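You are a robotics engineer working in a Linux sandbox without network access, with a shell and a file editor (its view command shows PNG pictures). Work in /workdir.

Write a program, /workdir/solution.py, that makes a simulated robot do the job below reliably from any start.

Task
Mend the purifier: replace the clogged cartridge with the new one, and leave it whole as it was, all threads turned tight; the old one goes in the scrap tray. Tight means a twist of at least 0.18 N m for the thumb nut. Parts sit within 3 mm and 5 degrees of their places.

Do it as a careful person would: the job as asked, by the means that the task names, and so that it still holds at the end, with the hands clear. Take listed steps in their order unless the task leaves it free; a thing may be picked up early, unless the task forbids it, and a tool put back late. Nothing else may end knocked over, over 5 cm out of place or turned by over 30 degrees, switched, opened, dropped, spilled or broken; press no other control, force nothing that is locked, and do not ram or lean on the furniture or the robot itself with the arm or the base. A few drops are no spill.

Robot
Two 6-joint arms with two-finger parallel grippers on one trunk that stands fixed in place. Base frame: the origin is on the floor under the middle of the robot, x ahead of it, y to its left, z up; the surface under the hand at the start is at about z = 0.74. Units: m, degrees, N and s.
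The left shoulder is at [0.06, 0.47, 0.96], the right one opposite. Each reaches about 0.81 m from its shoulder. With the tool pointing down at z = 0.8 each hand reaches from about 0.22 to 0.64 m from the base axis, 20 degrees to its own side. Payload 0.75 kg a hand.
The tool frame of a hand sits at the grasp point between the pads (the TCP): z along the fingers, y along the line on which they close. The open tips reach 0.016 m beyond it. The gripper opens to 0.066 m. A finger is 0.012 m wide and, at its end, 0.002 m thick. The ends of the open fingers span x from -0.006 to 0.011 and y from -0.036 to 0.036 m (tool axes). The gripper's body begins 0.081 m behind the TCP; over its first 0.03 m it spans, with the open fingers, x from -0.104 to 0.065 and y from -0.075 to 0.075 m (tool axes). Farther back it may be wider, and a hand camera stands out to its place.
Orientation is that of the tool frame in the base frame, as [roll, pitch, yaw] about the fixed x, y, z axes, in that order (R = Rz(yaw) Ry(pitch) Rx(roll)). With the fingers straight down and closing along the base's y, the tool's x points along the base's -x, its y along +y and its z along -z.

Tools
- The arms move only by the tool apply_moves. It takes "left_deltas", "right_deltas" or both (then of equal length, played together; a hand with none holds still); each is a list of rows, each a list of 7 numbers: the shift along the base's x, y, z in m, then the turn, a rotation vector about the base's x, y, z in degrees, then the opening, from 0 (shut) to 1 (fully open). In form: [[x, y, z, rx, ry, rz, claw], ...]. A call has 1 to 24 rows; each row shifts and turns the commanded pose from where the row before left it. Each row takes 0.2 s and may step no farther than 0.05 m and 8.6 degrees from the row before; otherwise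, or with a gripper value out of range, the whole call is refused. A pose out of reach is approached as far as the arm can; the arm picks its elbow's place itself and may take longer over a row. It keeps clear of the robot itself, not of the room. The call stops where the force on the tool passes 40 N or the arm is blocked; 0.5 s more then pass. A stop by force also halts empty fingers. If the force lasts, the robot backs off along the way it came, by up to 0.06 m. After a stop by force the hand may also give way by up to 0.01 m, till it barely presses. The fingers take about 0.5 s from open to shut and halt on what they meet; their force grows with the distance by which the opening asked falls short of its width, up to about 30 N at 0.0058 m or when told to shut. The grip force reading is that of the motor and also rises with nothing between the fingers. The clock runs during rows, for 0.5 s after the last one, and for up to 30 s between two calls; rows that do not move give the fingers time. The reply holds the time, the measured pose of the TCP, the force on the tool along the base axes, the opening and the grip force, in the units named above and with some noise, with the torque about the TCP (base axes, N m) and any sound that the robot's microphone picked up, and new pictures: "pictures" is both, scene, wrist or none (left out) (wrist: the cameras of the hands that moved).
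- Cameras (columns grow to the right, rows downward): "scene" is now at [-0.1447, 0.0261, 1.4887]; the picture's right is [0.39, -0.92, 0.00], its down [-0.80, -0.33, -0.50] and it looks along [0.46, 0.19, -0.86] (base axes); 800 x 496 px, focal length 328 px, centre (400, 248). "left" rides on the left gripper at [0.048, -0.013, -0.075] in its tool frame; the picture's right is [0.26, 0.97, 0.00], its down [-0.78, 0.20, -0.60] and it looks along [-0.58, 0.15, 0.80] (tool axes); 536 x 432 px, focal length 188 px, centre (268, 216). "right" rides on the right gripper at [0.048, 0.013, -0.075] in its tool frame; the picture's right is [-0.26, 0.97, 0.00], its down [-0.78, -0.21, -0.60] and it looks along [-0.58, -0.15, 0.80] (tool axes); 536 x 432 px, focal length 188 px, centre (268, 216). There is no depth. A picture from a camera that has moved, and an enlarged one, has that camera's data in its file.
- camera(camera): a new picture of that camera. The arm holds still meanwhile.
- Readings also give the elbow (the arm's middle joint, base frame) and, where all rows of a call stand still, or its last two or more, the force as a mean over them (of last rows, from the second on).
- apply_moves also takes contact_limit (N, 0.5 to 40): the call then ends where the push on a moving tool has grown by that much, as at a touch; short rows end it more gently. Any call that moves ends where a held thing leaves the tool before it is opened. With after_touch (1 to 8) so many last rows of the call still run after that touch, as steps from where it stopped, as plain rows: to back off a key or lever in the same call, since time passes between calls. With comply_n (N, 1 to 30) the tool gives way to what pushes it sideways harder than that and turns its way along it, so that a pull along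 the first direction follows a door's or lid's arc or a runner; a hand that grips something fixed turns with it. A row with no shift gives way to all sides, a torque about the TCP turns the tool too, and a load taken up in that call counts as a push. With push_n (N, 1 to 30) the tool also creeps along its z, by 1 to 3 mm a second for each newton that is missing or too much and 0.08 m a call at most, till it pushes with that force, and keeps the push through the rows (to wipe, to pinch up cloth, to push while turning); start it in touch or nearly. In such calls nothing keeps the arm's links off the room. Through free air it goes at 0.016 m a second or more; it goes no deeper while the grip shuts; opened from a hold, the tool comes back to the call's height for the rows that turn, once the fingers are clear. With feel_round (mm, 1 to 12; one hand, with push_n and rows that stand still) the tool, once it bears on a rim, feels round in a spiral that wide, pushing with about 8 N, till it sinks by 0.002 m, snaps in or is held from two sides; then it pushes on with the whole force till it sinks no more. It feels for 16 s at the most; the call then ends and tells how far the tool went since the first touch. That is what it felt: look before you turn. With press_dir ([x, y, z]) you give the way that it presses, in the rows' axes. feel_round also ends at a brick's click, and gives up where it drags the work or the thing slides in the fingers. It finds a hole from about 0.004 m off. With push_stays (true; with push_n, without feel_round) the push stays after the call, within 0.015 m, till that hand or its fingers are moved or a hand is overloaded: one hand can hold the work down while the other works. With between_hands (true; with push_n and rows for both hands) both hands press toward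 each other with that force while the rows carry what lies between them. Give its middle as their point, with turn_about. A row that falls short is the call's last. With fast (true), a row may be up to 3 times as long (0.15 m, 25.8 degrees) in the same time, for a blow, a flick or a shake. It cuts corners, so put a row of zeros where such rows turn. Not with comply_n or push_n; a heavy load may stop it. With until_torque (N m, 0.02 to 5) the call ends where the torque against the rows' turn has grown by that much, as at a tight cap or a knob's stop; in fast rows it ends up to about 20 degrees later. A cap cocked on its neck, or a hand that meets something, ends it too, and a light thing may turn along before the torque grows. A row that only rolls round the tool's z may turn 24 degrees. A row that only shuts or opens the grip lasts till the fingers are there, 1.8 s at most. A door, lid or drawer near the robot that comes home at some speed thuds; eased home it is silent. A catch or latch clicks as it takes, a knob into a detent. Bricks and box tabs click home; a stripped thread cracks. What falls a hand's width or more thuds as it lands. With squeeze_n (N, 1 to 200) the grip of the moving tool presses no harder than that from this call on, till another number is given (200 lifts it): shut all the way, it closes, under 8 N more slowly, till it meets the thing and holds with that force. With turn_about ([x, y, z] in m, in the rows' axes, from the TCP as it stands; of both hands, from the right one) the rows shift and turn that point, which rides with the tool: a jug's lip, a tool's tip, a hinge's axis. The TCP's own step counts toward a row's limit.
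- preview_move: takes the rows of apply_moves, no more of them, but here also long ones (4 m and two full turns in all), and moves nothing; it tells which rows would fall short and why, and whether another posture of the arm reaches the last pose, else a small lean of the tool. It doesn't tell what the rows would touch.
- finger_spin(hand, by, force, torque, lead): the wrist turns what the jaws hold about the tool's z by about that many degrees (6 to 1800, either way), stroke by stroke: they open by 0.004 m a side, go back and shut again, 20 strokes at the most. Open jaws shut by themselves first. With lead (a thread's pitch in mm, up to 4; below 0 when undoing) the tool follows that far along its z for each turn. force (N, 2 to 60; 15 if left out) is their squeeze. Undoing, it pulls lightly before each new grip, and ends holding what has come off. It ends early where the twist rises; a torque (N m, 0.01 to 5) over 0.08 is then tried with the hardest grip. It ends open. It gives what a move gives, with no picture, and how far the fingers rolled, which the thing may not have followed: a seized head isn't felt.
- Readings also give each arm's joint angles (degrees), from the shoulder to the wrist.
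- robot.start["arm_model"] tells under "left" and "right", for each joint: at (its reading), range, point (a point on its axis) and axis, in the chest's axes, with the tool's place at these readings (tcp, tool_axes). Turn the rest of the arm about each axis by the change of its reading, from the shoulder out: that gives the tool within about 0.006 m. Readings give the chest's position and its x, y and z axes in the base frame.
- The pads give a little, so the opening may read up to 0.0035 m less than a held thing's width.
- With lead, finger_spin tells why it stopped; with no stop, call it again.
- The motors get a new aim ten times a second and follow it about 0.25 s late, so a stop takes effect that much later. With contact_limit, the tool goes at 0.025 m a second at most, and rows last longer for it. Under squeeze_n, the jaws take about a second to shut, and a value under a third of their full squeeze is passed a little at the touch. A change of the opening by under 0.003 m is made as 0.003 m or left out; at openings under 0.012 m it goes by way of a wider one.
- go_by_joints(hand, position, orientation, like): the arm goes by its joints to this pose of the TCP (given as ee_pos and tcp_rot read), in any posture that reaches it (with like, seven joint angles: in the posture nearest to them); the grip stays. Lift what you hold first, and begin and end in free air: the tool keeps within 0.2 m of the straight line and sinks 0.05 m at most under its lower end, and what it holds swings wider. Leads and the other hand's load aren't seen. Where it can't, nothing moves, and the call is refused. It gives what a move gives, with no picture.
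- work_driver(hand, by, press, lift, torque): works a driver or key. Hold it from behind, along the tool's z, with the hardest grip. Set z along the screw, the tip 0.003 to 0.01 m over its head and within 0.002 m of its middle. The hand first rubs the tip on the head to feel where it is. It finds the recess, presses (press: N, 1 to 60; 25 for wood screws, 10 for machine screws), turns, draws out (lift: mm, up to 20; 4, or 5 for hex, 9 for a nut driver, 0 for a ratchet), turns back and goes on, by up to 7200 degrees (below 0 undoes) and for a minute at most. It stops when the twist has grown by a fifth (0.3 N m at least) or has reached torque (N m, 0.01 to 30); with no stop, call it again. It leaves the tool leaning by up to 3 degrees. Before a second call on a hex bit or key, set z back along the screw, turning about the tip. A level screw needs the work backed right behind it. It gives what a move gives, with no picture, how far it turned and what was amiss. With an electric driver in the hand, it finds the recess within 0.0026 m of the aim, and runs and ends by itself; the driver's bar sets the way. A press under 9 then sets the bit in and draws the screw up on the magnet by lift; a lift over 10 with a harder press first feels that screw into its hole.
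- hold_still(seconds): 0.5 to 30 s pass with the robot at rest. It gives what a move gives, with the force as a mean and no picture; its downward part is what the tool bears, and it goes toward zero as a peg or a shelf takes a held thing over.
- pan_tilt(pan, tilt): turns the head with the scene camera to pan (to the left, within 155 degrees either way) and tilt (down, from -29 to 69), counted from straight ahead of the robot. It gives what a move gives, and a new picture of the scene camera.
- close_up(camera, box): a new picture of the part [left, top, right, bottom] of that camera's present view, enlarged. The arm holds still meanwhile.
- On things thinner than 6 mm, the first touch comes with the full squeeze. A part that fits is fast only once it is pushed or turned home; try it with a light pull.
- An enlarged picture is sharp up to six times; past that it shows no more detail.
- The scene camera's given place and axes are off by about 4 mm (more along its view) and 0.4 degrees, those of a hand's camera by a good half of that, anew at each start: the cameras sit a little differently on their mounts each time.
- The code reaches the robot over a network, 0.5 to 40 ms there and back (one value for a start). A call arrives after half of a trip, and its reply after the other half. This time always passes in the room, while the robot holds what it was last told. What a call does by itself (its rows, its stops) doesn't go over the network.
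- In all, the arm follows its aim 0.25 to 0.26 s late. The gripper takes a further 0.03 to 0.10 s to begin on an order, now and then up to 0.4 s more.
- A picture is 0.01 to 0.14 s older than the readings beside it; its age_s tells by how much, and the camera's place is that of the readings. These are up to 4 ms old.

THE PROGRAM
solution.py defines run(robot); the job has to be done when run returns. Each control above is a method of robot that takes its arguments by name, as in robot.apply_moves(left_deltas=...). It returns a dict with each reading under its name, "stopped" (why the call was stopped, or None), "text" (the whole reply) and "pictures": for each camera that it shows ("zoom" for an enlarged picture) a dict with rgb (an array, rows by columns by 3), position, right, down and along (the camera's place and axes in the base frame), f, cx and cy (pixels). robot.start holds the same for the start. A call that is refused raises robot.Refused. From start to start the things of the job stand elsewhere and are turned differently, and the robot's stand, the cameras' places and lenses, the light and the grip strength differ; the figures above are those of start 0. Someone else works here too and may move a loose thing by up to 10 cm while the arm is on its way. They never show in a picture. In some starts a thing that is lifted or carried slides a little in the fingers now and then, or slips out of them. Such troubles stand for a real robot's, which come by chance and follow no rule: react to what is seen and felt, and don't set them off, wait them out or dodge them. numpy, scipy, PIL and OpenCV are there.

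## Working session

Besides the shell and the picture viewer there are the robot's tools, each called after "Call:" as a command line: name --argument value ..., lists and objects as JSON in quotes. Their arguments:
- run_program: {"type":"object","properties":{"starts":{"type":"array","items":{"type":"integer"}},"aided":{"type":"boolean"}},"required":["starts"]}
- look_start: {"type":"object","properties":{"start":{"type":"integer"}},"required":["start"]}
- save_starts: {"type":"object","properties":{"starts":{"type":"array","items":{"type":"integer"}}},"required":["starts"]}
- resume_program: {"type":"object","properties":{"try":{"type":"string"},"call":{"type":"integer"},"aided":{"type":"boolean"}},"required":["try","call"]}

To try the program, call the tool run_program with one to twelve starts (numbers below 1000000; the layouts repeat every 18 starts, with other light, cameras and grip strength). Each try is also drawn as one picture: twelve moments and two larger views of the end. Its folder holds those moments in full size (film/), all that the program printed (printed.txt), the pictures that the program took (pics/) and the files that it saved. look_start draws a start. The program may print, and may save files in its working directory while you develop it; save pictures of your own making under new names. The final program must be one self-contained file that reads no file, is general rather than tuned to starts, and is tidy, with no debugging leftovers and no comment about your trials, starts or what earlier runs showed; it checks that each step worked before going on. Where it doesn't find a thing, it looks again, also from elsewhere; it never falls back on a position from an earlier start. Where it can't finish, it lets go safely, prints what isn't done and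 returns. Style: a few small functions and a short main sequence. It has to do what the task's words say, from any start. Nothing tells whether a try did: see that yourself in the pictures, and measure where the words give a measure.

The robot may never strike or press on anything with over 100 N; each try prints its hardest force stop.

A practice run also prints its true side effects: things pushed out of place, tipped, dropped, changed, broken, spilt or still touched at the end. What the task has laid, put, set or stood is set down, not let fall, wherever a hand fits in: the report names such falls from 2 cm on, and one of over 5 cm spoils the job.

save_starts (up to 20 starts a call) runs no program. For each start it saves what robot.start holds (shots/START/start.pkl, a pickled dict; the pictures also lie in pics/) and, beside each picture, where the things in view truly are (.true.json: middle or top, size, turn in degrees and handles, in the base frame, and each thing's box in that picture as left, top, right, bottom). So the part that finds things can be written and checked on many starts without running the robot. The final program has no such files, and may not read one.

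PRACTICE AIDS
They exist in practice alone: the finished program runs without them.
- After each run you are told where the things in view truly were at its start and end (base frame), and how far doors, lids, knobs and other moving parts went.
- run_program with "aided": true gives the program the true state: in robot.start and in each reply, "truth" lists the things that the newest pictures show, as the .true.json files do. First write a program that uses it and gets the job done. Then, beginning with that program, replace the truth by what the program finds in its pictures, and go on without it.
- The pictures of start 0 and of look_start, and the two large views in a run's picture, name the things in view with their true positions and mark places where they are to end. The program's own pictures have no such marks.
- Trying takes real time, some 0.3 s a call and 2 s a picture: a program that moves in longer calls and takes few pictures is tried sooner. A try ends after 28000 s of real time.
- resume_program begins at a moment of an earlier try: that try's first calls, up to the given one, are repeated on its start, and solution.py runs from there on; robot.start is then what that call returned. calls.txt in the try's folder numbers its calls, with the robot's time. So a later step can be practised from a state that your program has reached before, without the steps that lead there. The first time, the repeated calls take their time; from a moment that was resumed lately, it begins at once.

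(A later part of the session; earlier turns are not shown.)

```bash
cd /workdir && wc -l part1.py part2.py part3.py harness.py && cat part1.py
```

```text
  252 part1.py
  309 part2.py
  661 part3.py
   81 harness.py
 1303 total
"""Replace the clogged cartridge of a water purifier, guided by the hand cameras."""
import copy
import itertools
from functools import partial

import cv2
import numpy as np
from scipy import ndimage
from scipy.optimize import least_squares
from scipy.spatial import ConvexHull
from scipy.spatial.transform import Rotation

UP = np.array([0.0, 0.0, 1.0])
JOINTS = [0, 1, 3, 4, 5, 6]
FRICTION = np.radians([0.06, 0.72, 0.5, 0.1, 0.22, 0.1])
SAG = np.radians([0.0, -0.8, -0.85, 0.0, 0.22, 0.0])
TOUCH = 6.0
OPEN = 0.066
TABLE = 0.74
ROD = 0.142


class Trouble(Exception):
    """A step did not work."""


def unit(v):
    return v / np.linalg.norm(v, axis=-1, keepdims=True)


def best(options):
    """The option with the highest first entry."""
    return max(options, key=lambda option: option[0])


def turn(rotvec):
    return Rotation.from_rotvec(rotvec).as_matrix()


def rotvec(R):
    return Rotation.from_matrix(R).as_rotvec()


def align(a, b):
    """The least turn that brings direction a onto direction b."""
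    normal = np.cross(a, b)
    return turn(unit(normal + 1e-12) * np.arctan2(np.linalg.norm(normal), a @ b))


def tool_axes(heading, lean=0.0):
    """Fingers down, camera behind them as seen along the heading, tips leaning forward."""
    return Rotation.from_euler("yz", [-lean, heading]).as_matrix() @ np.diag([-1.0, 1.0, -1.0])


def camera_axes(picture):
    return turn(rotvec(np.stack([picture["right"], picture["down"], picture["along"]], 1)))


class Arm:
    """One arm, moved in true coordinates: its readings plus calibrated joint offsets."""

    def __init__(self, robot, side):
        self.robot, self.side = robot, side
        self.sign = 1 if side == "left" else -1
        model, chest = robot.start["arm_model"][side], np.array(robot.start["chest position"])
        self.axes = unit(np.array(model["axis"])[JOINTS])
        self.points = np.array(model["point"])[JOINTS] + chest
        self.home = np.radians(model["at"])[JOINTS]
        self.limits = np.radians(model["range"])[JOINTS]
        self.home_pose = np.array(model["tcp"]) + chest, turn(rotvec(np.array(model["tool_axes"]).T))
        self.offsets, self.claw, self.load = np.zeros(6), 1.0, None
        self.note(robot.start)
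        self.aim, self.sag, self.adrift = self.read + SAG, SAG, True
        p, R = self.fk(self.read)[:2]
        picture = robot.start["pictures"][side]
        self.given_eye, self.eye_axes = (picture["position"] - p) @ R, R.T @ camera_axes(picture)
        self.eye = self.given_eye

    def fk(self, q):
        """Tool position, tool axes and Jacobian at these joint angles."""
        R, t, axes, points = np.eye(3), np.zeros(3), [], []
        for axis, point, r in zip(self.axes, self.points, turn(self.axes * (q - self.home)[:, None])):
            axes.append(R @ axis)
            points.append(R @ point + t)
            R, t = R @ r, t + R @ (point - r @ point)
        p = R @ self.home_pose[0] + t
        return p, R @ self.home_pose[1], np.r_[np.cross(axes, p - np.array(points)).T, np.transpose(axes)]

    def ik(self, p, R, q):
        for _ in range(40):
            here, axes, J = self.fk(q)
            step = np.linalg.solve(J.T @ J + 2e-5 * np.eye(6), J.T @ np.r_[p - here, rotvec(R @ axes.T)])
            q = q + step / max(1.0, np.abs(step).max() / 0.3)
            q[2] = max(q[2], np.radians(6))
            if np.abs(step).max() < 1e-5:
                break
        return q

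    def note(self, reply):
        self.reply, self.width = reply, reply[self.side + "_width"]
        self.support, self.torque = reply[self.side + "_wrist_force"][2], reply[self.side + "_moment"][2]
        R = Rotation.from_euler("xyz", reply[self.side + "_tcp_rot"], degrees=True).as_matrix()
        self.read = self.ik(np.array(reply[self.side + "_ee_pos"]), R,
                            np.radians(reply[self.side + "_joint angles"])[JOINTS])

    @property
    def pose(self):
        return self.fk(self.read + self.offsets)[:2]

    def bearing(self, p):
        out = p - self.points[1]
        return np.arctan2(out[1], out[0])

    def spare_reach(self, p, R):
        """How much farther the wrist could go before the elbow is too straight to steer well."""
        return 0.59 - np.linalg.norm(p - 0.2 * R[..., 2] - self.points[1], axis=-1)

    def solve(self, p, R):
        """Joint angles for this pose, with the wrist unflipped and its roll in range."""
        q = np.array([-self.sign * self.bearing(p - 0.2 * R[:, 2]), 0.3, 1.4, 1.6 * (R[2, 2] > -0.5), 1.4, 0.0])
        axes = self.fk(q)[1]
        q[5] = -self.sign * np.arctan2(R[:, 0] @ axes[:, 1], R[:, 0] @ axes[:, 0])
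        q = self.ik(p, R, q)
        q[5] = (q[5] + np.pi) % (2 * np.pi) - np.pi
        return q

    def move(self, p, R, step=0.035, touch=False, **options):
        """Go in a straight line, leading each joint by its friction so that none hangs back."""
        start = q = self.read
        p0, swing = self.pose[0], self.solve(p, R) - self.offsets - start
        axes = [self.fk(start + self.offsets + share * swing)[1] for share in np.linspace(0, 1, 9)]
        turned = 8 * max(np.linalg.norm(rotvec(a @ b.T)) for a, b in zip(axes, axes[1:]))
        count = int(np.ceil(max(np.linalg.norm(p - p0) / step, turned / 0.11, 1)))
        lag, rows, aim = self.aim - self.sag - q, [], self.fk(self.aim)
        for share in np.arange(1, count + 1) / count:
            axes = self.fk(start + self.offsets + share * swing)[1]
            new = self.ik(p0 + share * (p - p0), axes, q + self.offsets) - self.offsets
            way = np.sign(new - q) * (np.abs(new - q) * count > 6e-4)
            lag = np.where(way == 0, 0.8 * np.clip(lag, -FRICTION, FRICTION), way * FRICTION)
            q, before, aim = new, aim, self.fk(new + lag + self.sag)
            row = np.r_[aim[0] - before[0], np.degrees(rotvec(aim[1] @ before[1].T))]
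            parts = int(max(np.linalg.norm(row[:3]) / 0.049, np.linalg.norm(row[3:]) / 8.5)) + 1
            rows += [[*row / parts, self.claw]] * parts
        self.aim = q + lag + self.sag
        rest = [[0, 0, 0, 0, 0, 0, self.claw]] * (1 + 2 * int(np.abs(swing).max() / count > 0.025))
        if self.play(rows + rest, **options) and not touch:
            self.learn(way * (way * (self.read - start) > 0.002))
        return not self.reply["stopped"]

    def learn(self, way):
        """After a move through free air, put down to sag whatever friction does not explain."""
        seen = self.aim - self.sag - self.read
        if self.support < TOUCH:
            self.sag = self.sag + 0.8 * (seen - np.where(way == 0, np.clip(seen, -FRICTION, FRICTION), way * FRICTION))

    def anchor(self):
        """A stop leaves the motors' aim unknown: give them a new one where the arm stands."""
        p, R = self.fk(self.read + SAG)[:2]
        self.note(self.robot.go_by_joints(
            hand=self.side, position=p.tolist(), like=self.reply[self.side + "_joint angles"],
            orientation=Rotation.from_matrix(R).as_euler("xyz", degrees=True).tolist()))
        self.aim, self.sag, self.adrift = self.ik(p, R, self.read), SAG, False

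    def trim(self, goal, point):
        """Bring this point of the tool exactly over the goal, with the two joints that have the least play."""
        for _ in range(3):
            p, R, J = self.fk(self.read + self.offsets)
            error = (goal - p - R @ point)[:2]
            if np.linalg.norm(error) < 0.0006:
                break
            levers = (J[:3].T + np.cross(J[3:].T, R @ point))[:, :2] * np.array([[1], [0], [0], [0], [1], [0]])
            change = error @ np.linalg.pinv(levers)
            way, start = np.sign(change) * (np.abs(change) * np.linalg.norm(levers, axis=1) > 0.00025), self.read
            before, self.aim = self.fk(self.aim), np.where(way == 0, self.aim, start + change + way * FRICTION + self.sag)
            aim = self.fk(self.aim)
            self.play([[*(aim[0] - before[0]), *np.degrees(rotvec(aim[1] @ before[1].T)), self.claw], [0] * 6 + [self.claw]])
            self.learn(way * (way * (self.read - start) > 0))

    @property
    def twist(self):
        """The wrist's roll in degrees, anticlockwise as seen from behind the hand."""
        return self.sign * np.degrees(self.read[5])

    def roll(self, degrees, step=23.0, **options):
        """Turn the last joint alone."""
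        count = int(abs(degrees) / step) + 1
        row = [0, 0, 0, *(-self.fk(self.aim)[1][:, 2] * degrees / count), self.claw]
        self.aim = self.aim + np.radians([0, 0, 0, 0, 0, self.sign * degrees])
        return self.play([row] * count, **options)

    def play(self, rows, **options):
        """Run these rows; false if they were stopped."""
        for first in range(0, len(rows), 24):
            some = np.array(rows[first:first + 24], float).tolist()
            self.note(self.robot.apply_moves(**{self.side + "_deltas": some}, **options))
            if self.reply["stopped"]:
                self.aim, self.adrift = self.read + self.sag, True
            if self.lost_load:
                raise Trouble(f"the {self.load.name} slipped out of the fingers")
            if self.reply["stopped"]:
                return False
        return True

    @property
    def lost_load(self):
        return self.load is not None and self.width < self.load.width - 0.006

    def grip(self, width, **options):
        self.claw = float(np.clip(width / OPEN, 0, 1))
        self.play([[0, 0, 0, 0, 0, 0, self.claw]], **options)

    def look(self, at=None, around=0.0):
        """A picture of the hand camera, enlarged on these points and what is around them if there are any."""
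        if at is None:
            return View(self, self.robot.camera(camera=self.side)["pictures"][self.side])
        whole = self.robot.start["pictures"][self.side]
        p, R = self.pose
        seen = (np.atleast_2d(at) - p - R @ self.eye) @ R @ self.eye_axes
        scale = whole["f"] / np.maximum(seen[:, 2:], 0.02)
        uv = seen[:, :2] * scale + [whole["cx"], whole["cy"]]
        low, high = (uv - around * scale).min(0), (uv + around * scale).max(0)
        size = np.array(whole["rgb"].shape[1::-1])
        half = size / 2 * np.clip(1.25 * ((high - low) / size).max(), 0.25, 0.8)
        middle = np.clip((low + high) / 2, half, size - half)
        box = np.r_[middle - half, middle + half].round().astype(int).tolist()
        return View(self, self.robot.close_up(camera=self.side, box=box)["pictures"]["zoom"])

    def travel(self, p, R):
        """Rise above all that stands on the table, go across and come down to this pose."""
        here, axes = self.pose
        height = TABLE + 0.165 + (max(self.load.in_hand[0][2], 0.018) if self.load else 0.018)
        for spot, tool in ((here, axes), (p, R)):
            if spot[2] < height - 0.005 and np.linalg.norm((p - here)[:2]) > 0.015:
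                self.go(self.within_reach(np.r_[spot[:2], height], tool), tool)
        self.go(p, R)
        if self.adrift:
            self.anchor()

    def within_reach(self, p, R):
        inward = unit((self.points[1] - p) * [1, 1, 0])
        while self.spare_reach(p, R) < 0:
            p = p + 0.002 * inward
        return p

    def go(self, p, R, **options):
        if not self.move(p, R, **options):
            raise Trouble(f"the {self.side} arm was stopped: {self.reply['stopped']}")

    def withdraw(self):
        rest = np.array([0.28, 0.34 * self.sign, 1.06])
        if self.adrift or np.linalg.norm(self.pose[0] - rest) > 0.03:
            self.travel(rest, tool_axes(0))
```

```bash
cd /workdir && cat part2.py
```

```text
class View:
    """A hand camera's picture, with the camera's calibrated place."""

    def __init__(self, arm, picture):
        self.arm, self.rgb, self.width = arm, picture["rgb"], arm.width
        self.f, self.centre = picture["f"], np.array([picture["cx"], picture["cy"]]) - 0.5
        R = camera_axes(picture) @ arm.eye_axes.T
        self.read = arm.read = arm.ik(picture["position"] - R @ arm.given_eye, R, arm.read)
        self.place()
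        self.find_edges()

    def find_edges(self):
        self.log = np.log(cv2.GaussianBlur(self.rgb.astype(np.float32), (0, 0), 1.0) + 15)
        self.slopes = [cv2.Sobel(self.log, -1, *order) / 8 for order in ((1, 0), (0, 1))]

    def coarse(self, X, size):
        """This view, shrunk so that a pixel spans at least this size at X."""
        shrink, view = min((X - self.eye) @ self.axes[:, 2] / self.f / size, 1.0), copy.copy(self)
        view.rgb = cv2.resize(self.rgb, None, fx=max(shrink, 0.05), fy=max(shrink, 0.05), interpolation=cv2.INTER_AREA)
        view.f, view.centre = self.f * shrink, (self.centre + 0.5) * shrink - 0.5
        view.find_edges()
        return view

    def place(self):
        self.tcp, self.tool = self.arm.fk(self.read + self.arm.offsets)[:2]
        self.eye, self.axes = self.tcp + self.tool @ self.arm.eye, self.tool @ self.arm.eye_axes

    def pixel(self, X):
        seen = (X - self.eye) @ self.axes
        return seen[..., :2] / np.maximum(seen[..., 2:], 1e-3) * self.f + self.centre

    def sample(self, image, uv):
        uv = uv.astype(np.float32)
        return cv2.remap(image, uv[..., 0], uv[..., 1], cv2.INTER_LINEAR)

    def edge(self, uv, normal):
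        """Colour change across an edge, for rows of pixels with one normal to a row."""
        gx, gy = (self.sample(slope, uv) for slope in self.slopes)
        return np.linalg.norm(gx * normal[:, None, :1] + gy * normal[:, None, 1:], axis=-1)

    def shows(self, X):
        """Which points lie in the picture and not behind a finger."""
        uv = self.pixel(X)
        shown = np.all((uv > 3) & (uv < np.array(self.rgb.shape[1::-1]) - 4), axis=-1)
        for side in (1, -1):
            start, end = (((P - self.tcp) @ self.tool) * [1, side, 1] - [0, self.width / 2, 0] for P in (X, self.eye))
            a, b = (P @ FINGER_PLANES[:, :3].T + FINGER_PLANES[:, 3] - 0.0008 for P in (start, end))
            share = a / (a - b + 1e-12)
            enter = np.where(a > b, share, 0).max(-1).clip(0)
            leave = np.where(a < b, share, 1).min(-1)
            shown &= enter >= leave
        return shown


FINGER = np.array([(8.7, 0, 16), (-1, 0, 16), (8.7, 2.6, 16), (-1, 2.6, 16), (-26, 6, -50), (-26, 30, -50),
                   (22, 6, -45), (22, 29, -45), (33, 6, -55), (33, 30, -55), (-26, 6, -74), (22, 6, -72),
                   (-26, 34, -74), (22, 34, -72)]) / 1000
FINGER_PLANES = ConvexHull(FINGER).equations


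class Shape:
    """A round thing: solid cylinders (radius, foot, top) and the rims (radius, height) that show as edges."""

    def __init__(self, solids, rims, sides=()):
        self.solids, self.rims, self.sides = (
            np.reshape(rows, (-1, size)) / 1000 for rows, size in ((solids, 3), (rims, 2), (sides, 3)))

    def under(self, other, height):
        """This shape with another one set on it at that height."""
        return Shape(*(1000 * np.r_[mine, its + height * (np.arange(its.shape[1]) > 0)] for mine, its in
                       ((self.solids, other.solids), (self.rims, other.rims), (self.sides, other.sides))))

    def hides(self, P, eye):
        d = eye - P
        hidden = np.zeros(len(P), bool)
        for radius, foot, top in self.solids:
            t0, t1 = np.sort([(foot + 2e-4 - P[:, 2]) / d[:, 2], (top - 2e-4 - P[:, 2]) / d[:, 2]], 0).clip(0, 1)
            t = np.clip(-(P * d)[:, :2].sum(1) / (d * d)[:, :2].sum(1), t0, t1)
            hidden |= (t1 > t0) & (np.linalg.norm((P + t[:, None] * d)[:, :2], axis=1) < radius - 2e-4)
        return hidden

    def outline(self, eye):
        """Points and directions of the edges that show from this eye, in the thing's own axes."""
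        P, T = [], []
        for radius, height in self.rims:
            a = np.linspace(0, 2 * np.pi, int(24 + radius * 2500), endpoint=False)
            P.append(np.c_[radius * np.cos(a), radius * np.sin(a), 0 * a + height])
            T.append(np.c_[-np.sin(a), np.cos(a), 0 * a])
        for radius, foot, top in self.sides:
            z = np.arange(foot + 0.001, top, 0.003)
            for a in np.arctan2(eye[1], eye[0]) + np.array([1, -1]) * np.arccos(min(1, radius / np.hypot(*eye[:2]))):
                P.append(np.c_[0 * z + radius * np.cos(a), 0 * z + radius * np.sin(a), z])
                T.append(np.tile(UP, (len(z), 1)))
        P, T = np.concatenate(P), np.concatenate(T)
        keep = ~self.hides(P, eye)
        return P[keep], T[keep]


def trace(view, shape, p, R, cover=None):
    """The shape's visible edge points at this pose, their pixels and their normals in the picture."""
    P, T = shape.outline((view.eye - p) @ R)
    X, T = P @ R.T + p, T @ R.T
    keep = view.shows(X)
    if cover:
        keep &= ~cover[0].hides((X - cover[1]) @ cover[2], (view.eye - cover[1]) @ cover[2])
    return with_normals(view, X[keep], T[keep])


def with_normals(view, X, T):
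    uv = view.pixel(X)
    along = unit(view.pixel(X + 1e-4 * T) - uv + 1e-12)
    return X, uv, np.c_[-along[:, 1], along[:, 0]]


def best_shifts(view, uv, normal, reach):
    """Scores and shifts in the picture, in pixels, that lay these edge points best on real edges."""
    steps = np.linspace(-reach, reach, 2 * int(min(reach, 20)) + 3)
    shifts = np.stack(np.meshgrid(steps, steps), -1).reshape(-1, 2)
    strength = view.edge(uv[::2, None] + shifts, normal[::2])
    score = (strength / (strength + 0.04)).mean(0).reshape(len(steps), -1)
    score = (score * (score == ndimage.maximum_filter(score, 5))).ravel()
    return [(score[peak], shifts[peak]) for peak in np.argsort(-score)[:3]]


def edge_offsets(view, uv, normal, spread):
    """How far the nearest real edge lies from each point, and how much to trust it."""
    steps = np.arange(-2.5 * spread - 1, 2.5 * spread + 1.1, 0.5)
    strength = view.edge(uv[:, None] + steps[:, None] * normal[:, None], normal)
    a, b, c = strength[:, :-2], strength[:, 1:-1], strength[:, 2:]
    peak = (b > a) & (b >= c)
    offset = np.where(peak, steps[1:-1] + 0.25 * (a - c) / np.minimum(a - 2 * b + c, -1e-9), 0)
    weight = peak * b ** 2 / (b ** 2 + 0.03 ** 2) * np.exp(-0.5 * (offset / spread) ** 2)
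    weight /= np.maximum(weight.sum(1, keepdims=True), 1)
    return (weight * offset).sum(1) / (weight.sum(1) + 1e-9), weight.sum(1)


def refine(view, shape, pose, guess, slack, spreads, cover=None):
    """Pull a pose onto the picture's edges; slack is how far its place and tilt may be from the guess."""
    p, R = pose
    for spread in spreads:
        X, uv, normal = trace(view, shape, p, R, cover)
        if len(X) < 20:
            return 0.0, *guess
        offset, weight = edge_offsets(view, uv, normal, spread)
        moves = list(np.eye(3)) + [np.cross(axis, X - p) for axis in R.T[:2]]
        J = np.stack([((view.pixel(X + 1e-5 * move) - uv) * normal).sum(1) / 1e-5 for move in moves], 1)
        gone = np.r_[p - guess[0], (rotvec(R @ guess[1].T) @ R)[:2]]
        A = J.T * weight / spread ** 2 * min(1, 60 / len(X))
        step = np.linalg.solve(A @ J + np.diag(slack ** -2.0), A @ offset - gone / slack ** 2)
        p, R = p + step[:3], turn(R[:, :2] @ step[3:]) @ R
    return weight.mean(), p, R


def spaced(extent, gap):
    """Evenly spaced values from minus to plus this extent, or just zero if it is small against the gap."""
    count = round(extent / gap)
    return np.arange(-count, count + 1) * extent / max(count, 1)


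def fit(view, shape, p, R=np.eye(3), reach=0.01, depth=0.003, tilt=0.001, cover=None):
    """Quality, foot point and axes of a shape that stands within reach of this pose and about at its level."""
    level = UP if view.tool[2, 2] < -0.7 else view.tool[:, 2]
    radius, height = shape.rims.mean(0)
    middle = p + R[:, 2] * height
    coarse, fine = view.coarse(middle, max(0.001, reach / 30)), view.coarse(middle, 0.00025)
    slack, drop = np.r_[0.03 + (depth - 0.03) * np.abs(level), tilt * np.ones(2)], (middle - view.eye) @ level
    starts, fits = [], []
    for zoom, *leans in itertools.product(1 + spaced(depth / abs(drop), 0.0018 / radius),
                                          *(spaced(extent, 0.003 / height) for extent in slack[3:])):
        ray, axes = (middle - view.eye) * zoom, turn(R[:, :2] @ leans) @ R
        scale = ray @ view.axes[:, 2] / coarse.f
        X, uv, normal = trace(coarse, shape, view.eye + ray - axes[:, 2] * height, axes, cover)
        for score, shift in best_shifts(coarse, uv, normal, reach / scale) if len(X) >= 20 else []:
            moved = ray + view.axes[:, :2] @ shift * scale
            starts.append((score, view.eye + moved * (ray @ level) / (moved @ level) - axes[:, 2] * height, axes))
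    for _, *start in sorted(starts, key=lambda start: -start[0])[:3 + len(starts) // 8]:
        start = refine(coarse, shape, start, (p, R), slack, (2, 2, 1.5, 1, 1, 0.7), cover)[1:]
        fits.append(refine(fine, shape, start, (p, R), slack, (3, 2, 1.5, 1, 1), cover))
    return best([(0.0, p, R)] + fits)


def fit_fingers(view, eye):
    """Quality and place of the camera on the hand that lays the open fingertips' outlines on the picture."""
    lines = [((8.7, 0, 16), (-9.6, 0, 0)), ((-0.9, 0, 16), (-7.8, 2.1, -22)), ((8.7, 2.6, 16), (4.5, 9.3, -22))]
    share = np.linspace(0.08, 0.92, 14)[:, None]
    P = np.concatenate([((a + share * d) / 1000 + [0, view.width / 2, 0]) * [1, s, 1] for s in (1, -1) for a, d in lines])
    T = np.repeat([unit(np.multiply(d, [1, s, 1])) for s in (1, -1) for _, d in lines], len(share), 0)
    for spread in (0, 8, 6, 4, 3, 2, 1.5, 1):
        X, uv, normal = with_normals(view, (P - eye) @ view.tool.T + view.eye, T @ view.tool.T)
        if spread:
            offset, weight = edge_offsets(view, uv, normal, spread)
            weight = weight * view.edge((uv + offset[:, None] * normal)[:, None], normal)[:, 0].clip(0, 0.1) * 10
        else:
            offset, weight = normal @ best_shifts(view, uv, normal, 50)[0][1], np.ones(len(X))
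        J = np.stack([((view.pixel(X - 1e-5 * axis) - uv) * normal).sum(1) / 1e-5 for axis in view.tool.T], 1)
        eye = eye + np.linalg.solve(J.T * weight @ J + np.eye(3) * 1e5, J.T * weight @ offset)
    return weight.mean(), eye


def calibrate_camera(arm):
    """Find where the camera sits on the hand, with another ground behind the fingers if need be."""
    for p in (arm.pose[0], np.array([0.3, 0.2 * arm.sign, 1.06])):
        arm.travel(p, tool_axes(0))
        view = arm.look(p - 0.008 * UP, 0.033)
        quality, arm.eye = best(fit_fingers(view, arm.given_eye + arm.eye_axes[:, 2] * depth)
                                for depth in np.linspace(-0.009, 0.009, 7))
        if quality > 0.65:
            return
    raise Trouble(f"the {arm.side} camera does not show the fingertips clearly")


def calibrate_joints(arm, sights):
    """Find the joint offsets under which all these sights show one upright purifier on the table."""
    seen = [(view.read, (p + 0.13 * R[:, 2] - view.tcp) @ view.tool, R[:, 2] @ view.tool) for view, p, R in sights]

    def misfit(x):
        errors = [x[:6] / np.radians([1.0, 1.0, 1.0, 3.0, 3.0, 2.0]), [(x[8] - TABLE) / 0.003]]
        for read, top, axis in seen:
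            p, R = arm.fk(read + x[:6])[:2]
            errors += [(p + R @ top - x[6:] - 0.13 * UP) / 0.0004, (R @ axis)[:2] / 0.002]
        return np.concatenate(errors)

    x = least_squares(misfit, np.r_[arm.offsets, sights[0][1]], loss="soft_l1", x_scale=0.01).x
    arm.offsets = x[:6]
    for view, _, _ in sights:
        view.place()
    return x[6:]


CLOSED = [(62, 0, 19), (59, 0, 22), (29, 22, 130.5), (27.5, 130, 132), (14, 137, 147)]
FOOT = Shape(CLOSED, [(62, 19), (59, 22)])
HEAD = Shape(CLOSED, [(29, 122), (29, 130.5), (4.2, 147)], [(29, 122, 130.5)])
WHOLE = FOOT.under(HEAD, 0)
ARC = np.linspace(0, np.pi, 17)
SPOUT = np.r_[[(14.5, 46, z) for z in range(30, 105, 10)],
              np.c_[43.5 - 29 * np.cos(ARC), 46 + 0 * ARC, 111 + 26.5 * np.sin(ARC)]] / 1000


def fit_whole(view, near):
    """The closed purifier as seen through a camera whose tilt is not known yet."""
    foot, axes = fit(view, FOOT, near, reach=0.06, depth=0.02, tilt=0.05)[1:]
    head = fit(view, HEAD, foot, axes, reach=0.015, depth=0.01)[1] + 0.13 * axes[:, 2]
    pose = foot, align(UP, head - foot)
    return refine(view, WHOLE, pose, pose, np.array([0.02, 0.02, 0.02, 0.1, 0.1]), (5, 4, 3, 3, 2, 2, 1.5, 1, 1, 1))


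def find_spout(views, foot):
    """The spout's path from the purifier's foot: the turn at which edges run along it rather than across."""
    def score(path):
        X, T, total = path + foot, unit(np.gradient(path, axis=0)), 0.0
        for view in views:
            keep = view.shows(X) & ~WHOLE.hides(path, view.eye - foot)
            if keep.any():
                _, uv, normal = with_normals(view, X[keep], T[keep])
                half = 0.004 * view.f / ((X[keep] - view.eye) @ view.axes[:, 2:])
                band = uv[:, None] + normal[:, None] * (half * np.linspace(-1, 1, 13))[..., None]
                along = (view.edge(band, normal) - view.edge(band, normal[:, ::-1] * [1, -1])).mean(1)
                total += (along / (np.abs(along) + 0.05)).sum()
        return total

    return max((SPOUT @ turn(UP * yaw).T for yaw in np.radians(np.arange(0, 360, 3))), key=score)


CELL = 0.005
GRID = np.stack(np.meshgrid(np.arange(0.15, 0.7, CELL), np.arange(-0.6, 0.6, CELL), [TABLE], indexing="ij"), -1)[:, :, 0]


def from_above(view, height=0.0):
    """Which cells show at this height, and how much redder, bluer and lighter than the table they are."""
    X = GRID + UP * height
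    shown = view.shows(X)
    red, green, blue = np.moveaxis(view.sample(view.log, view.pixel(X)), -1, 0)
    tint = np.stack([red - green, blue - green, green])
    if not shown.any():
        return shown, *tint
    wood = shown & (tint[1] <= np.percentile(tint[1][shown], 45))
    return shown, *(tint - np.median(tint[:, wood], axis=1)[:, None, None])


def blur(values, shown, size):
    return ndimage.gaussian_filter(1.0 * values * shown, size / CELL) / (ndimage.gaussian_filter(1.0 * shown, size / CELL) + 1e-3)


def patches(view, radius, height):
    """Points of the table over which something of about this size stands out, the clearest first."""
    shown, red, blue, light = from_above(view, height)
    odd = ((np.abs(blue) > 0.14) | (light < -0.7)) & (red < 0.25)
    score = (blur(odd, shown, 0.5 * radius) - blur(odd, shown, 1.5 * radius)) * shown
    peaks = (score == ndimage.maximum_filter(score, 7)) & (score > 0.2)
    return GRID[peaks][np.argsort(-score[peaks])]


def room_on_table(views):
    """For each cell, how far the bare table reaches around it."""
    bare = np.zeros(GRID.shape[:2], bool)
    for view in views:
        shown, red, blue, light = from_above(view)
        bare |= shown & (blur(red, shown, 0.005) < 0.05) & (np.abs(blur(blue, shown, 0.004)) < 0.12) & (light > -0.6)
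    return ndimage.distance_transform_edt(np.pad(ndimage.binary_opening(bare), 1))[1:-1, 1:-1] * CELL


def tray_middle(view):
    """The middle of the red tray's floor, and how much of the tray shows around it."""
    shown, red, _, _ = from_above(view, 0.02)
    inside = ndimage.distance_transform_edt(ndimage.binary_closing(shown & (red > 0.25))) * CELL
    cell = np.unravel_index(ndimage.gaussian_filter(inside, 2).argmax(), inside.shape)
    return GRID[cell] + UP * 0.004, inside[cell]
```

```bash
cd /workdir && sed -n 1,330p part3.py
```

```text
BASE = Shape([(62, 0, 19), (59, 0, 22), (35, 22, 30), (4, 30, 142)], [(62, 19), (59, 22)])
NUT = Shape([(8.5, 0, 5), (13.5, 5, 15)], [(13.7, 14), (12.9, 15), (4.25, 15), (13.7, 4.5)], [(13.9, 5, 14)])
HOUSING = Shape([(29, 0, 108.5), (27.5, 108, 110)], [(29, 100), (29, 108.5), (27.5, 110), (4.75, 110), (29, 0)],
                [(29, 0, 108.5)])
BLOCK = Shape([(20, 0, 22)], [(20, 22), (20, 0), (4.75, 20.5), (6.25, 22)], [(20, 0, 22)])
RING = Shape([(17, 0, 8)], [(17, 8), (17, 0), (5.8, 8)])
CARTRIDGE = Shape([(20, 0, 6), (19, 6, 54), (20, 54, 60)],
                  [(20, 60), (20, 54), (20, 6), (20, 0), (6.25, 60), (6.25, 0)], [(19.5, 6, 54)])
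LOOKOUTS = [(0.31, 0.10, 0.0), (0.36, 0.22, 0.2), (0.33, 0.34, 0.0), (0.40, 0.40, 0.1), (0.28, 0.22, -0.1)]
MEETING = np.array([0.31, 0.0, 1.03])
NUDGES = [np.zeros(3)] + [size * np.array([np.cos(a), np.sin(a), 0])
                          for size in (0.002, 0.0035) for a in np.radians([0, 120, 240, 180, 300, 60])]
SEEN = 0.42
STROKE = 158
TIGHT = 0.3
LEAD = 0.00125 * 2 * STROKE / 360


class Part:
    """A part: its height on the purifier, the height at which the pads take it, and where it is now."""

    def __init__(self, name, shape, seat, hold, pad_x=0.003):
        self.name, self.shape, self.seat, self.hold = name, shape, seat, hold
        self.radius, _, self.height = shape.solids.max(0)
        self.width, self.opening = 2 * self.radius, min(2 * self.radius + 0.016, OPEN)
        self.pad = np.array([pad_x, 0.0, 0.010])
        self.foot, self.axes, self.spot = None, np.eye(3), None
        self.in_hand, self.lean, self.lift = None, 0.0, 0.0

    @property
    def middle(self):
        return self.foot + self.axes[:, 2] * self.height / 2

    @property
    def lying(self):
        return abs(self.axes[2, 2]) < 0.5

    def tcp(self, R):
        return self.foot + self.axes[:, 2] * self.hold - R @ self.pad

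    def flip(self):
        self.foot, self.axes = self.foot + self.axes[:, 2] * self.height, self.axes * [1, -1, -1]

    def ride(self, arm):
        """Take the pose that the hand gives it."""
        p, R = arm.pose
        self.foot, self.axes = p + R @ self.in_hand[0], R @ self.in_hand[1]

    @property
    def across(self):
        return abs(self.in_hand[1][2, 2]) < 0.5

    def sit_in(self, arm):
        p, R = arm.pose
        self.in_hand = (self.foot - p) @ R, R.T @ self.axes


class Bench:
    """What is known of the table and the things on it."""

    def __init__(self, robot):
        self.robot, self.arms = robot, [Arm(robot, "left"), Arm(robot, "right")]
        self.body = Part("purifier", FOOT, 0.0, 0.0)
        self.nut = Part("thumb nut", NUT, 0.132, 0.0115, pad_x=0.0)
        self.housing = Part("housing with its lid", HOUSING, 0.022, 0.094)
        self.block = Part("carbon block", BLOCK, 0.098, 0.0115)
        self.ring = Part("centring ring", RING, 0.090, 0.010)
        self.old = Part("clogged cartridge", CARTRIDGE, 0.030, 0.045)
        self.new = Part("new cartridge", CARTRIDGE, 0.030, 0.045)
        self.stack = [self.old, self.ring, self.block, self.housing, self.nut]
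        self.loose = []
        self.worker = self.spout = self.room = self.tray = None
        self.lean = 0.0

    def nearest_arm(self, p):
        return min(self.arms, key=lambda arm: np.linalg.norm(p - arm.points[1]))

    def other(self, arm):
        return self.arms[arm is self.arms[0]]

    def holder(self, part):
        return next((arm for arm in self.arms if arm.load is part), None)

    def place_stack(self):
        for part in self.stack:
            part.foot, part.axes = self.body.foot + UP * (part.seat + part.lift), np.eye(3)

    def shape(self):
        """The purifier with the parts that are on it now; the nut, which travels on its thread, only hides."""
        shape = BASE
        for part in self.stack:
            shape = shape.under(Shape([(14, 0, 25)], []) if part is self.nut else part.shape, part.seat)
        return shape

    def obstacles(self):
        """Upright cylinders as x, y, radius and top."""
        rows = [(*self.body.foot[:2], radius, TABLE + top) for radius, _, top in self.shape().solids]
        rows += [(x, y, 0.008, z + 0.005) for x, y, z in self.spout[8::2] + self.body.foot]
        rows += [(*part.middle[:2], part.radius + 0.015 * part.lying, part.foot[2] + part.height) for part in self.loose]
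        return np.array(rows)


def hand_points(opening):
    """Points on the fingers and on the underside of the gripper's body, in tool axes."""
    finger = np.concatenate([np.linspace(FINGER[a], FINGER[b], 7) for a, b in ((2, 9), (3, 5), (0, 8), (1, 4), (5, 9))])
    finger = finger + [0, opening / 2, 0]
    x, y = np.meshgrid(np.linspace(-0.104, 0.065, 11), np.linspace(-0.075, 0.075, 10))
    return np.r_[finger, finger * [1, -1, 1], np.c_[x.ravel(), y.ravel(), np.full(x.size, -0.078)]]


def posture(bench, arm, part, point, lean, rise=0.06, headings=None):
    """The margin and the tool axes of the best way to bring the pads to this point and lift them from it."""
    if headings is None:
        headings = arm.bearing(point) + np.radians(np.arange(-135, 136, 15))
    R = np.array([tool_axes(heading, lean) for heading in headings])
    p = point - R @ part.pad
    things = bench.obstacles()
    things = things[np.linalg.norm(things[:, :2] - point[:2], axis=1) > 0.02]
    X = (hand_points(part.opening) @ R.transpose(0, 2, 1) + p[:, None])[:, :, None]
    clear = np.maximum(np.linalg.norm(X[..., :2] - things[:, :2], axis=-1) - things[:, 2], X[..., 2] - things[:, 3])
    spare = np.minimum(arm.spare_reach(p, R), arm.spare_reach(p + UP * rise, R))
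    awkward = np.abs((headings - arm.bearing(point) + np.pi) % (2 * np.pi) - np.pi)
    margin = np.minimum(clear.min((1, 2)), spare + 0.01).clip(max=0.025) - 0.003 * awkward - (awkward > 2.6)
    return margin.max(), R[margin.argmax()]


def rod_posture(bench, part, lean):
    point = bench.body.foot + UP * (part.seat + part.hold)
    return posture(bench, bench.worker, part, point, lean, ROD + 0.01 - part.seat)


def free_spot(bench, arm, part, lean, booked=()):
    """The place on the bare table where this hand has the most room for this part."""
    choice = (-1.0, None)
    others = [(other, other.middle) for other in bench.loose] + [(other, other.spot) for other in booked]
    for spot, room in zip(GRID[::2, ::2].reshape(-1, 3), bench.room[::2, ::2].ravel()):
        margins = [0.025, room - part.radius - 0.015, spot[0] - 0.225, 0.25 * (0.60 - spot[0]),
                   np.linalg.norm(spot - arm.points[1]) - 0.31]
        for other, place in others:
            gap = 0.055 if {part, other} == {bench.housing, bench.block} else 0.02
            margins.append(np.linalg.norm((spot - place)[:2]) - part.radius - other.radius - gap)
        penalty = 0.02 * np.linalg.norm(spot - arm.points[1])
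        if min(margins) - penalty > max(choice[0], -0.03):
            margin = min(*margins, posture(bench, arm, part, spot + UP * part.hold, lean, 0.165)[0])
            choice = best([choice, (margin - penalty, spot)])
    if choice[0] < -0.025:
        raise Trouble(f"there is no room for the {part.name}")
    return choice[1]


def wide_views(bench, arm, near=None, count=len(LOOKOUTS)):
    """Pictures of the table from one place after another, the first from over this point."""
    poses = [(np.array([x, y * arm.sign, 1.06]), tool_axes(0, lean)) for x, y, lean in LOOKOUTS[:count]]
    if near is not None:
        R = tool_axes(arm.bearing(near))
        poses.insert(0, (arm.within_reach(np.r_[near[:2], 1.05] + 0.02 * R[:, 0], R), R))
    for p, R in poses:
        arm.travel(p, R)
        yield arm.look()


def lies(bench, part, point):
    """The poses in which a part may rest over this point of the table, each with the slack of its tilt."""
    yield point + UP * 0.004, np.eye(3), 0.003
    if part is bench.ring:
        yield point + UP * bench.block.height, np.eye(3), 0.003
    if part.shape is CARTRIDGE:
        for heading in np.radians(np.arange(0, 180, 30)):
            axis = np.array([np.cos(heading), np.sin(heading), 0])
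            yield point + UP * part.radius - axis * part.height / 2, np.c_[UP, np.cross(axis, UP), axis], (0.2, 0.003)


def find(bench, part):
    """Search the table for a part, with one hand's camera and then the other's."""
    first = bench.arms[0] if part.foot is None else bench.nearest_arm(part.foot)
    known = [other for other in [bench.body] + bench.loose if other is not part and other.foot is not None
             and {part, other} != {bench.ring, bench.block}]
    for arm in (first, bench.other(first)):
        bench.other(arm).withdraw()
        for view in wide_views(bench, arm, part.foot):
            points = [point for point in patches(view, part.radius, min(part.height / 2, 0.03))
                      if all(np.linalg.norm((point - other.middle)[:2]) > other.radius + 0.01 for other in known)]
            for point in points[:4]:
                close = arm.look(point + UP * 0.03, part.radius + 0.04)
                quality, foot, axes = best(fit(close, part.shape, p, R, 0.025, 0.005, tilt)
                                           for p, R, tilt in lies(bench, part, point))
                if quality > 0.6:
                    part.foot, part.axes = foot, axes
                    return
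    raise Trouble(f"the {part.name} is nowhere to be seen")


def find_tray(bench):
    for arm in bench.arms[::-1]:
        for view in wide_views(bench, arm, bench.tray):
            middle, inside = tray_middle(view)
            if inside > 0.045:
                bench.tray = middle
                return arm.withdraw()
        arm.withdraw()
    raise Trouble("the scrap tray is nowhere to be seen")


def calibrate(bench, arm):
    """Look at the closed purifier from four sides and fit the arm's joint offsets to what shows."""
    foot, views = bench.body.foot, []
    for back, side, height in ((0.07, 0.0, 0.27), (0.04, 0.6, 0.22), (0.04, -0.6, 0.22), (0.03, 0.0, 0.2)):
        R = tool_axes(arm.bearing(foot) + side)
        p = arm.within_reach(foot + UP * height + (back + 0.02) * R[:, 0], R)
        arm.travel(p, R)
        arm.play([[0, 0, 0, 0, 0, 0, arm.claw]])
        views.append(arm.look([foot + UP * 0.02, foot + UP * 0.13], 0.07))
        sights = [(view, *fit_whole(view, foot)) for view in views]
        sights = [(view, p, R) for view, quality, p, R in sights if quality > 0.5]
        if sights:
            foot = calibrate_joints(arm, sights)
        for view in views:
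            view.place()
    if len(sights) < 2:
        raise Trouble("the purifier does not show clearly")
    return foot, views


def survey(bench):
    """Calibrate both arms on the purifier, then find the free table, the tray and the new cartridge."""
    for arm in sorted(bench.arms, key=lambda arm: -arm.sign * arm.pose[0][1]):
        arm.withdraw()
    for arm in bench.arms:
        calibrate_camera(arm)
    find(bench, bench.body)
    bench.worker = bench.nearest_arm(bench.body.foot)
    for arm in (bench.other(bench.worker), bench.worker):
        bench.other(arm).withdraw()
        foot, views = calibrate(bench, arm)
    bench.body.foot, bench.spout = foot, find_spout(views, foot)
    leans = np.radians([0, 6, 12, 18, 24])
    bench.lean = max(leans, key=lambda lean: min(rod_posture(bench, bench.housing, lean)[0], 0.012) - 0.001 * lean)
    bench.room = room_on_table(list(wide_views(bench, bench.worker, count=3)))
    bench.worker.withdraw()
    find_tray(bench)
    find(bench, bench.new)
    bench.loose = [bench.new]


def see_purifier(bench, reach=0.008):
    """Correct the purifier's place at the height of the rod's tip; it slides easily."""
    arm, body, cover = bench.worker, bench.body, None
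    if arm.load:
        arm.load.ride(arm)
        cover = arm.load.shape, arm.load.foot, arm.load.axes
    view = arm.look([body.foot + UP * 0.02, body.foot + UP * 0.08], 0.06)
    quality, foot, axes = fit(view, bench.shape(), body.foot, reach=reach, depth=0.002, tilt=0.004, cover=cover)
    if quality < SEEN:
        raise Trouble("the purifier is not where it was")
    body.foot = foot + (axes[:, 2] - UP) * 0.13
    bench.place_stack()


def see(arm, part, reach, depth=0.003, tilt=0.003):
    """Correct a part's pose from a new picture; false if it is not there."""
    view = arm.look([part.foot, part.foot + part.axes[:, 2] * part.height], part.radius + reach)
    quality, foot, axes = fit(view, part.shape, part.foot, part.axes, reach, depth, tilt)
    if quality > SEEN:
        part.foot, part.axes = foot, axes
    return quality > SEEN


def see_held(arm):
    """Measure how the load sits between the fingers; it may have slid."""
    part = arm.load
    part.ride(arm)
    if see(arm, part, 0.006, 0.004, 0.03 if part.height > 0.04 else 0.005):
        part.sit_in(arm)


def shut_on(arm, part):
    """Shut the fingers and make sure by their gap that they hold this part."""
    arm.grip(0)
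    if not -0.0045 < arm.width - part.width < 0.002:
        raise Trouble(f"the fingers missed the {part.name}")


def take(bench, arm, part):
    shut_on(arm, part)
    part.sit_in(arm)
    part.in_hand[0][1] = -part.in_hand[1][1, 2] * part.hold
    arm.load = part
    for group in (bench.stack, bench.loose):
        if part in group:
            group.remove(part)


def let_go(arm):
    part, arm.load = arm.load, None
    part.ride(arm)
    if arm.support > TOUCH:
        arm.move(*arm.pose, touch=True)
    arm.grip(part.opening)


def grasp_posture(bench, arm, part):
    if part in bench.stack:
        part.lean = bench.lean
        return rod_posture(bench, part, part.lean)[1]
    if not part.lying:
        part.lean = bench.lean * (arm is bench.worker and part is not bench.nut)
        return posture(bench, arm, part, part.foot + UP * part.hold, part.lean)[1]
    part.lean, axis = 0.0, part.axes[:, 2]
    heading = np.arctan2(axis[1], axis[0])
    R = posture(bench, arm, part, part.middle, 0.0, headings=heading + np.array([0, np.pi]))[1]
    if R[:, 0] @ axis > 0:
        part.flip()
    return R


def pick(bench, arm, part):
    """Come down on a part, looking at it on the way, take it and lift it clear."""
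    on_rod = part in bench.stack
    bench.place_stack()
    bench.other(arm).withdraw()
    arm.grip(part.opening)
    for back, reach in ((0.10, 0.025), (0.032, 0.006)):
        R = grasp_posture(bench, arm, part)
        arm.travel(arm.within_reach(part.tcp(R) - back * R[:, 2], R), R)
        if on_rod:
            see_purifier(bench, reach)
        elif not see(arm, part, reach, tilt=(0.1, 0.003) if part.lying else 0.003):
            raise Trouble(f"the {part.name} is not where it was")
```

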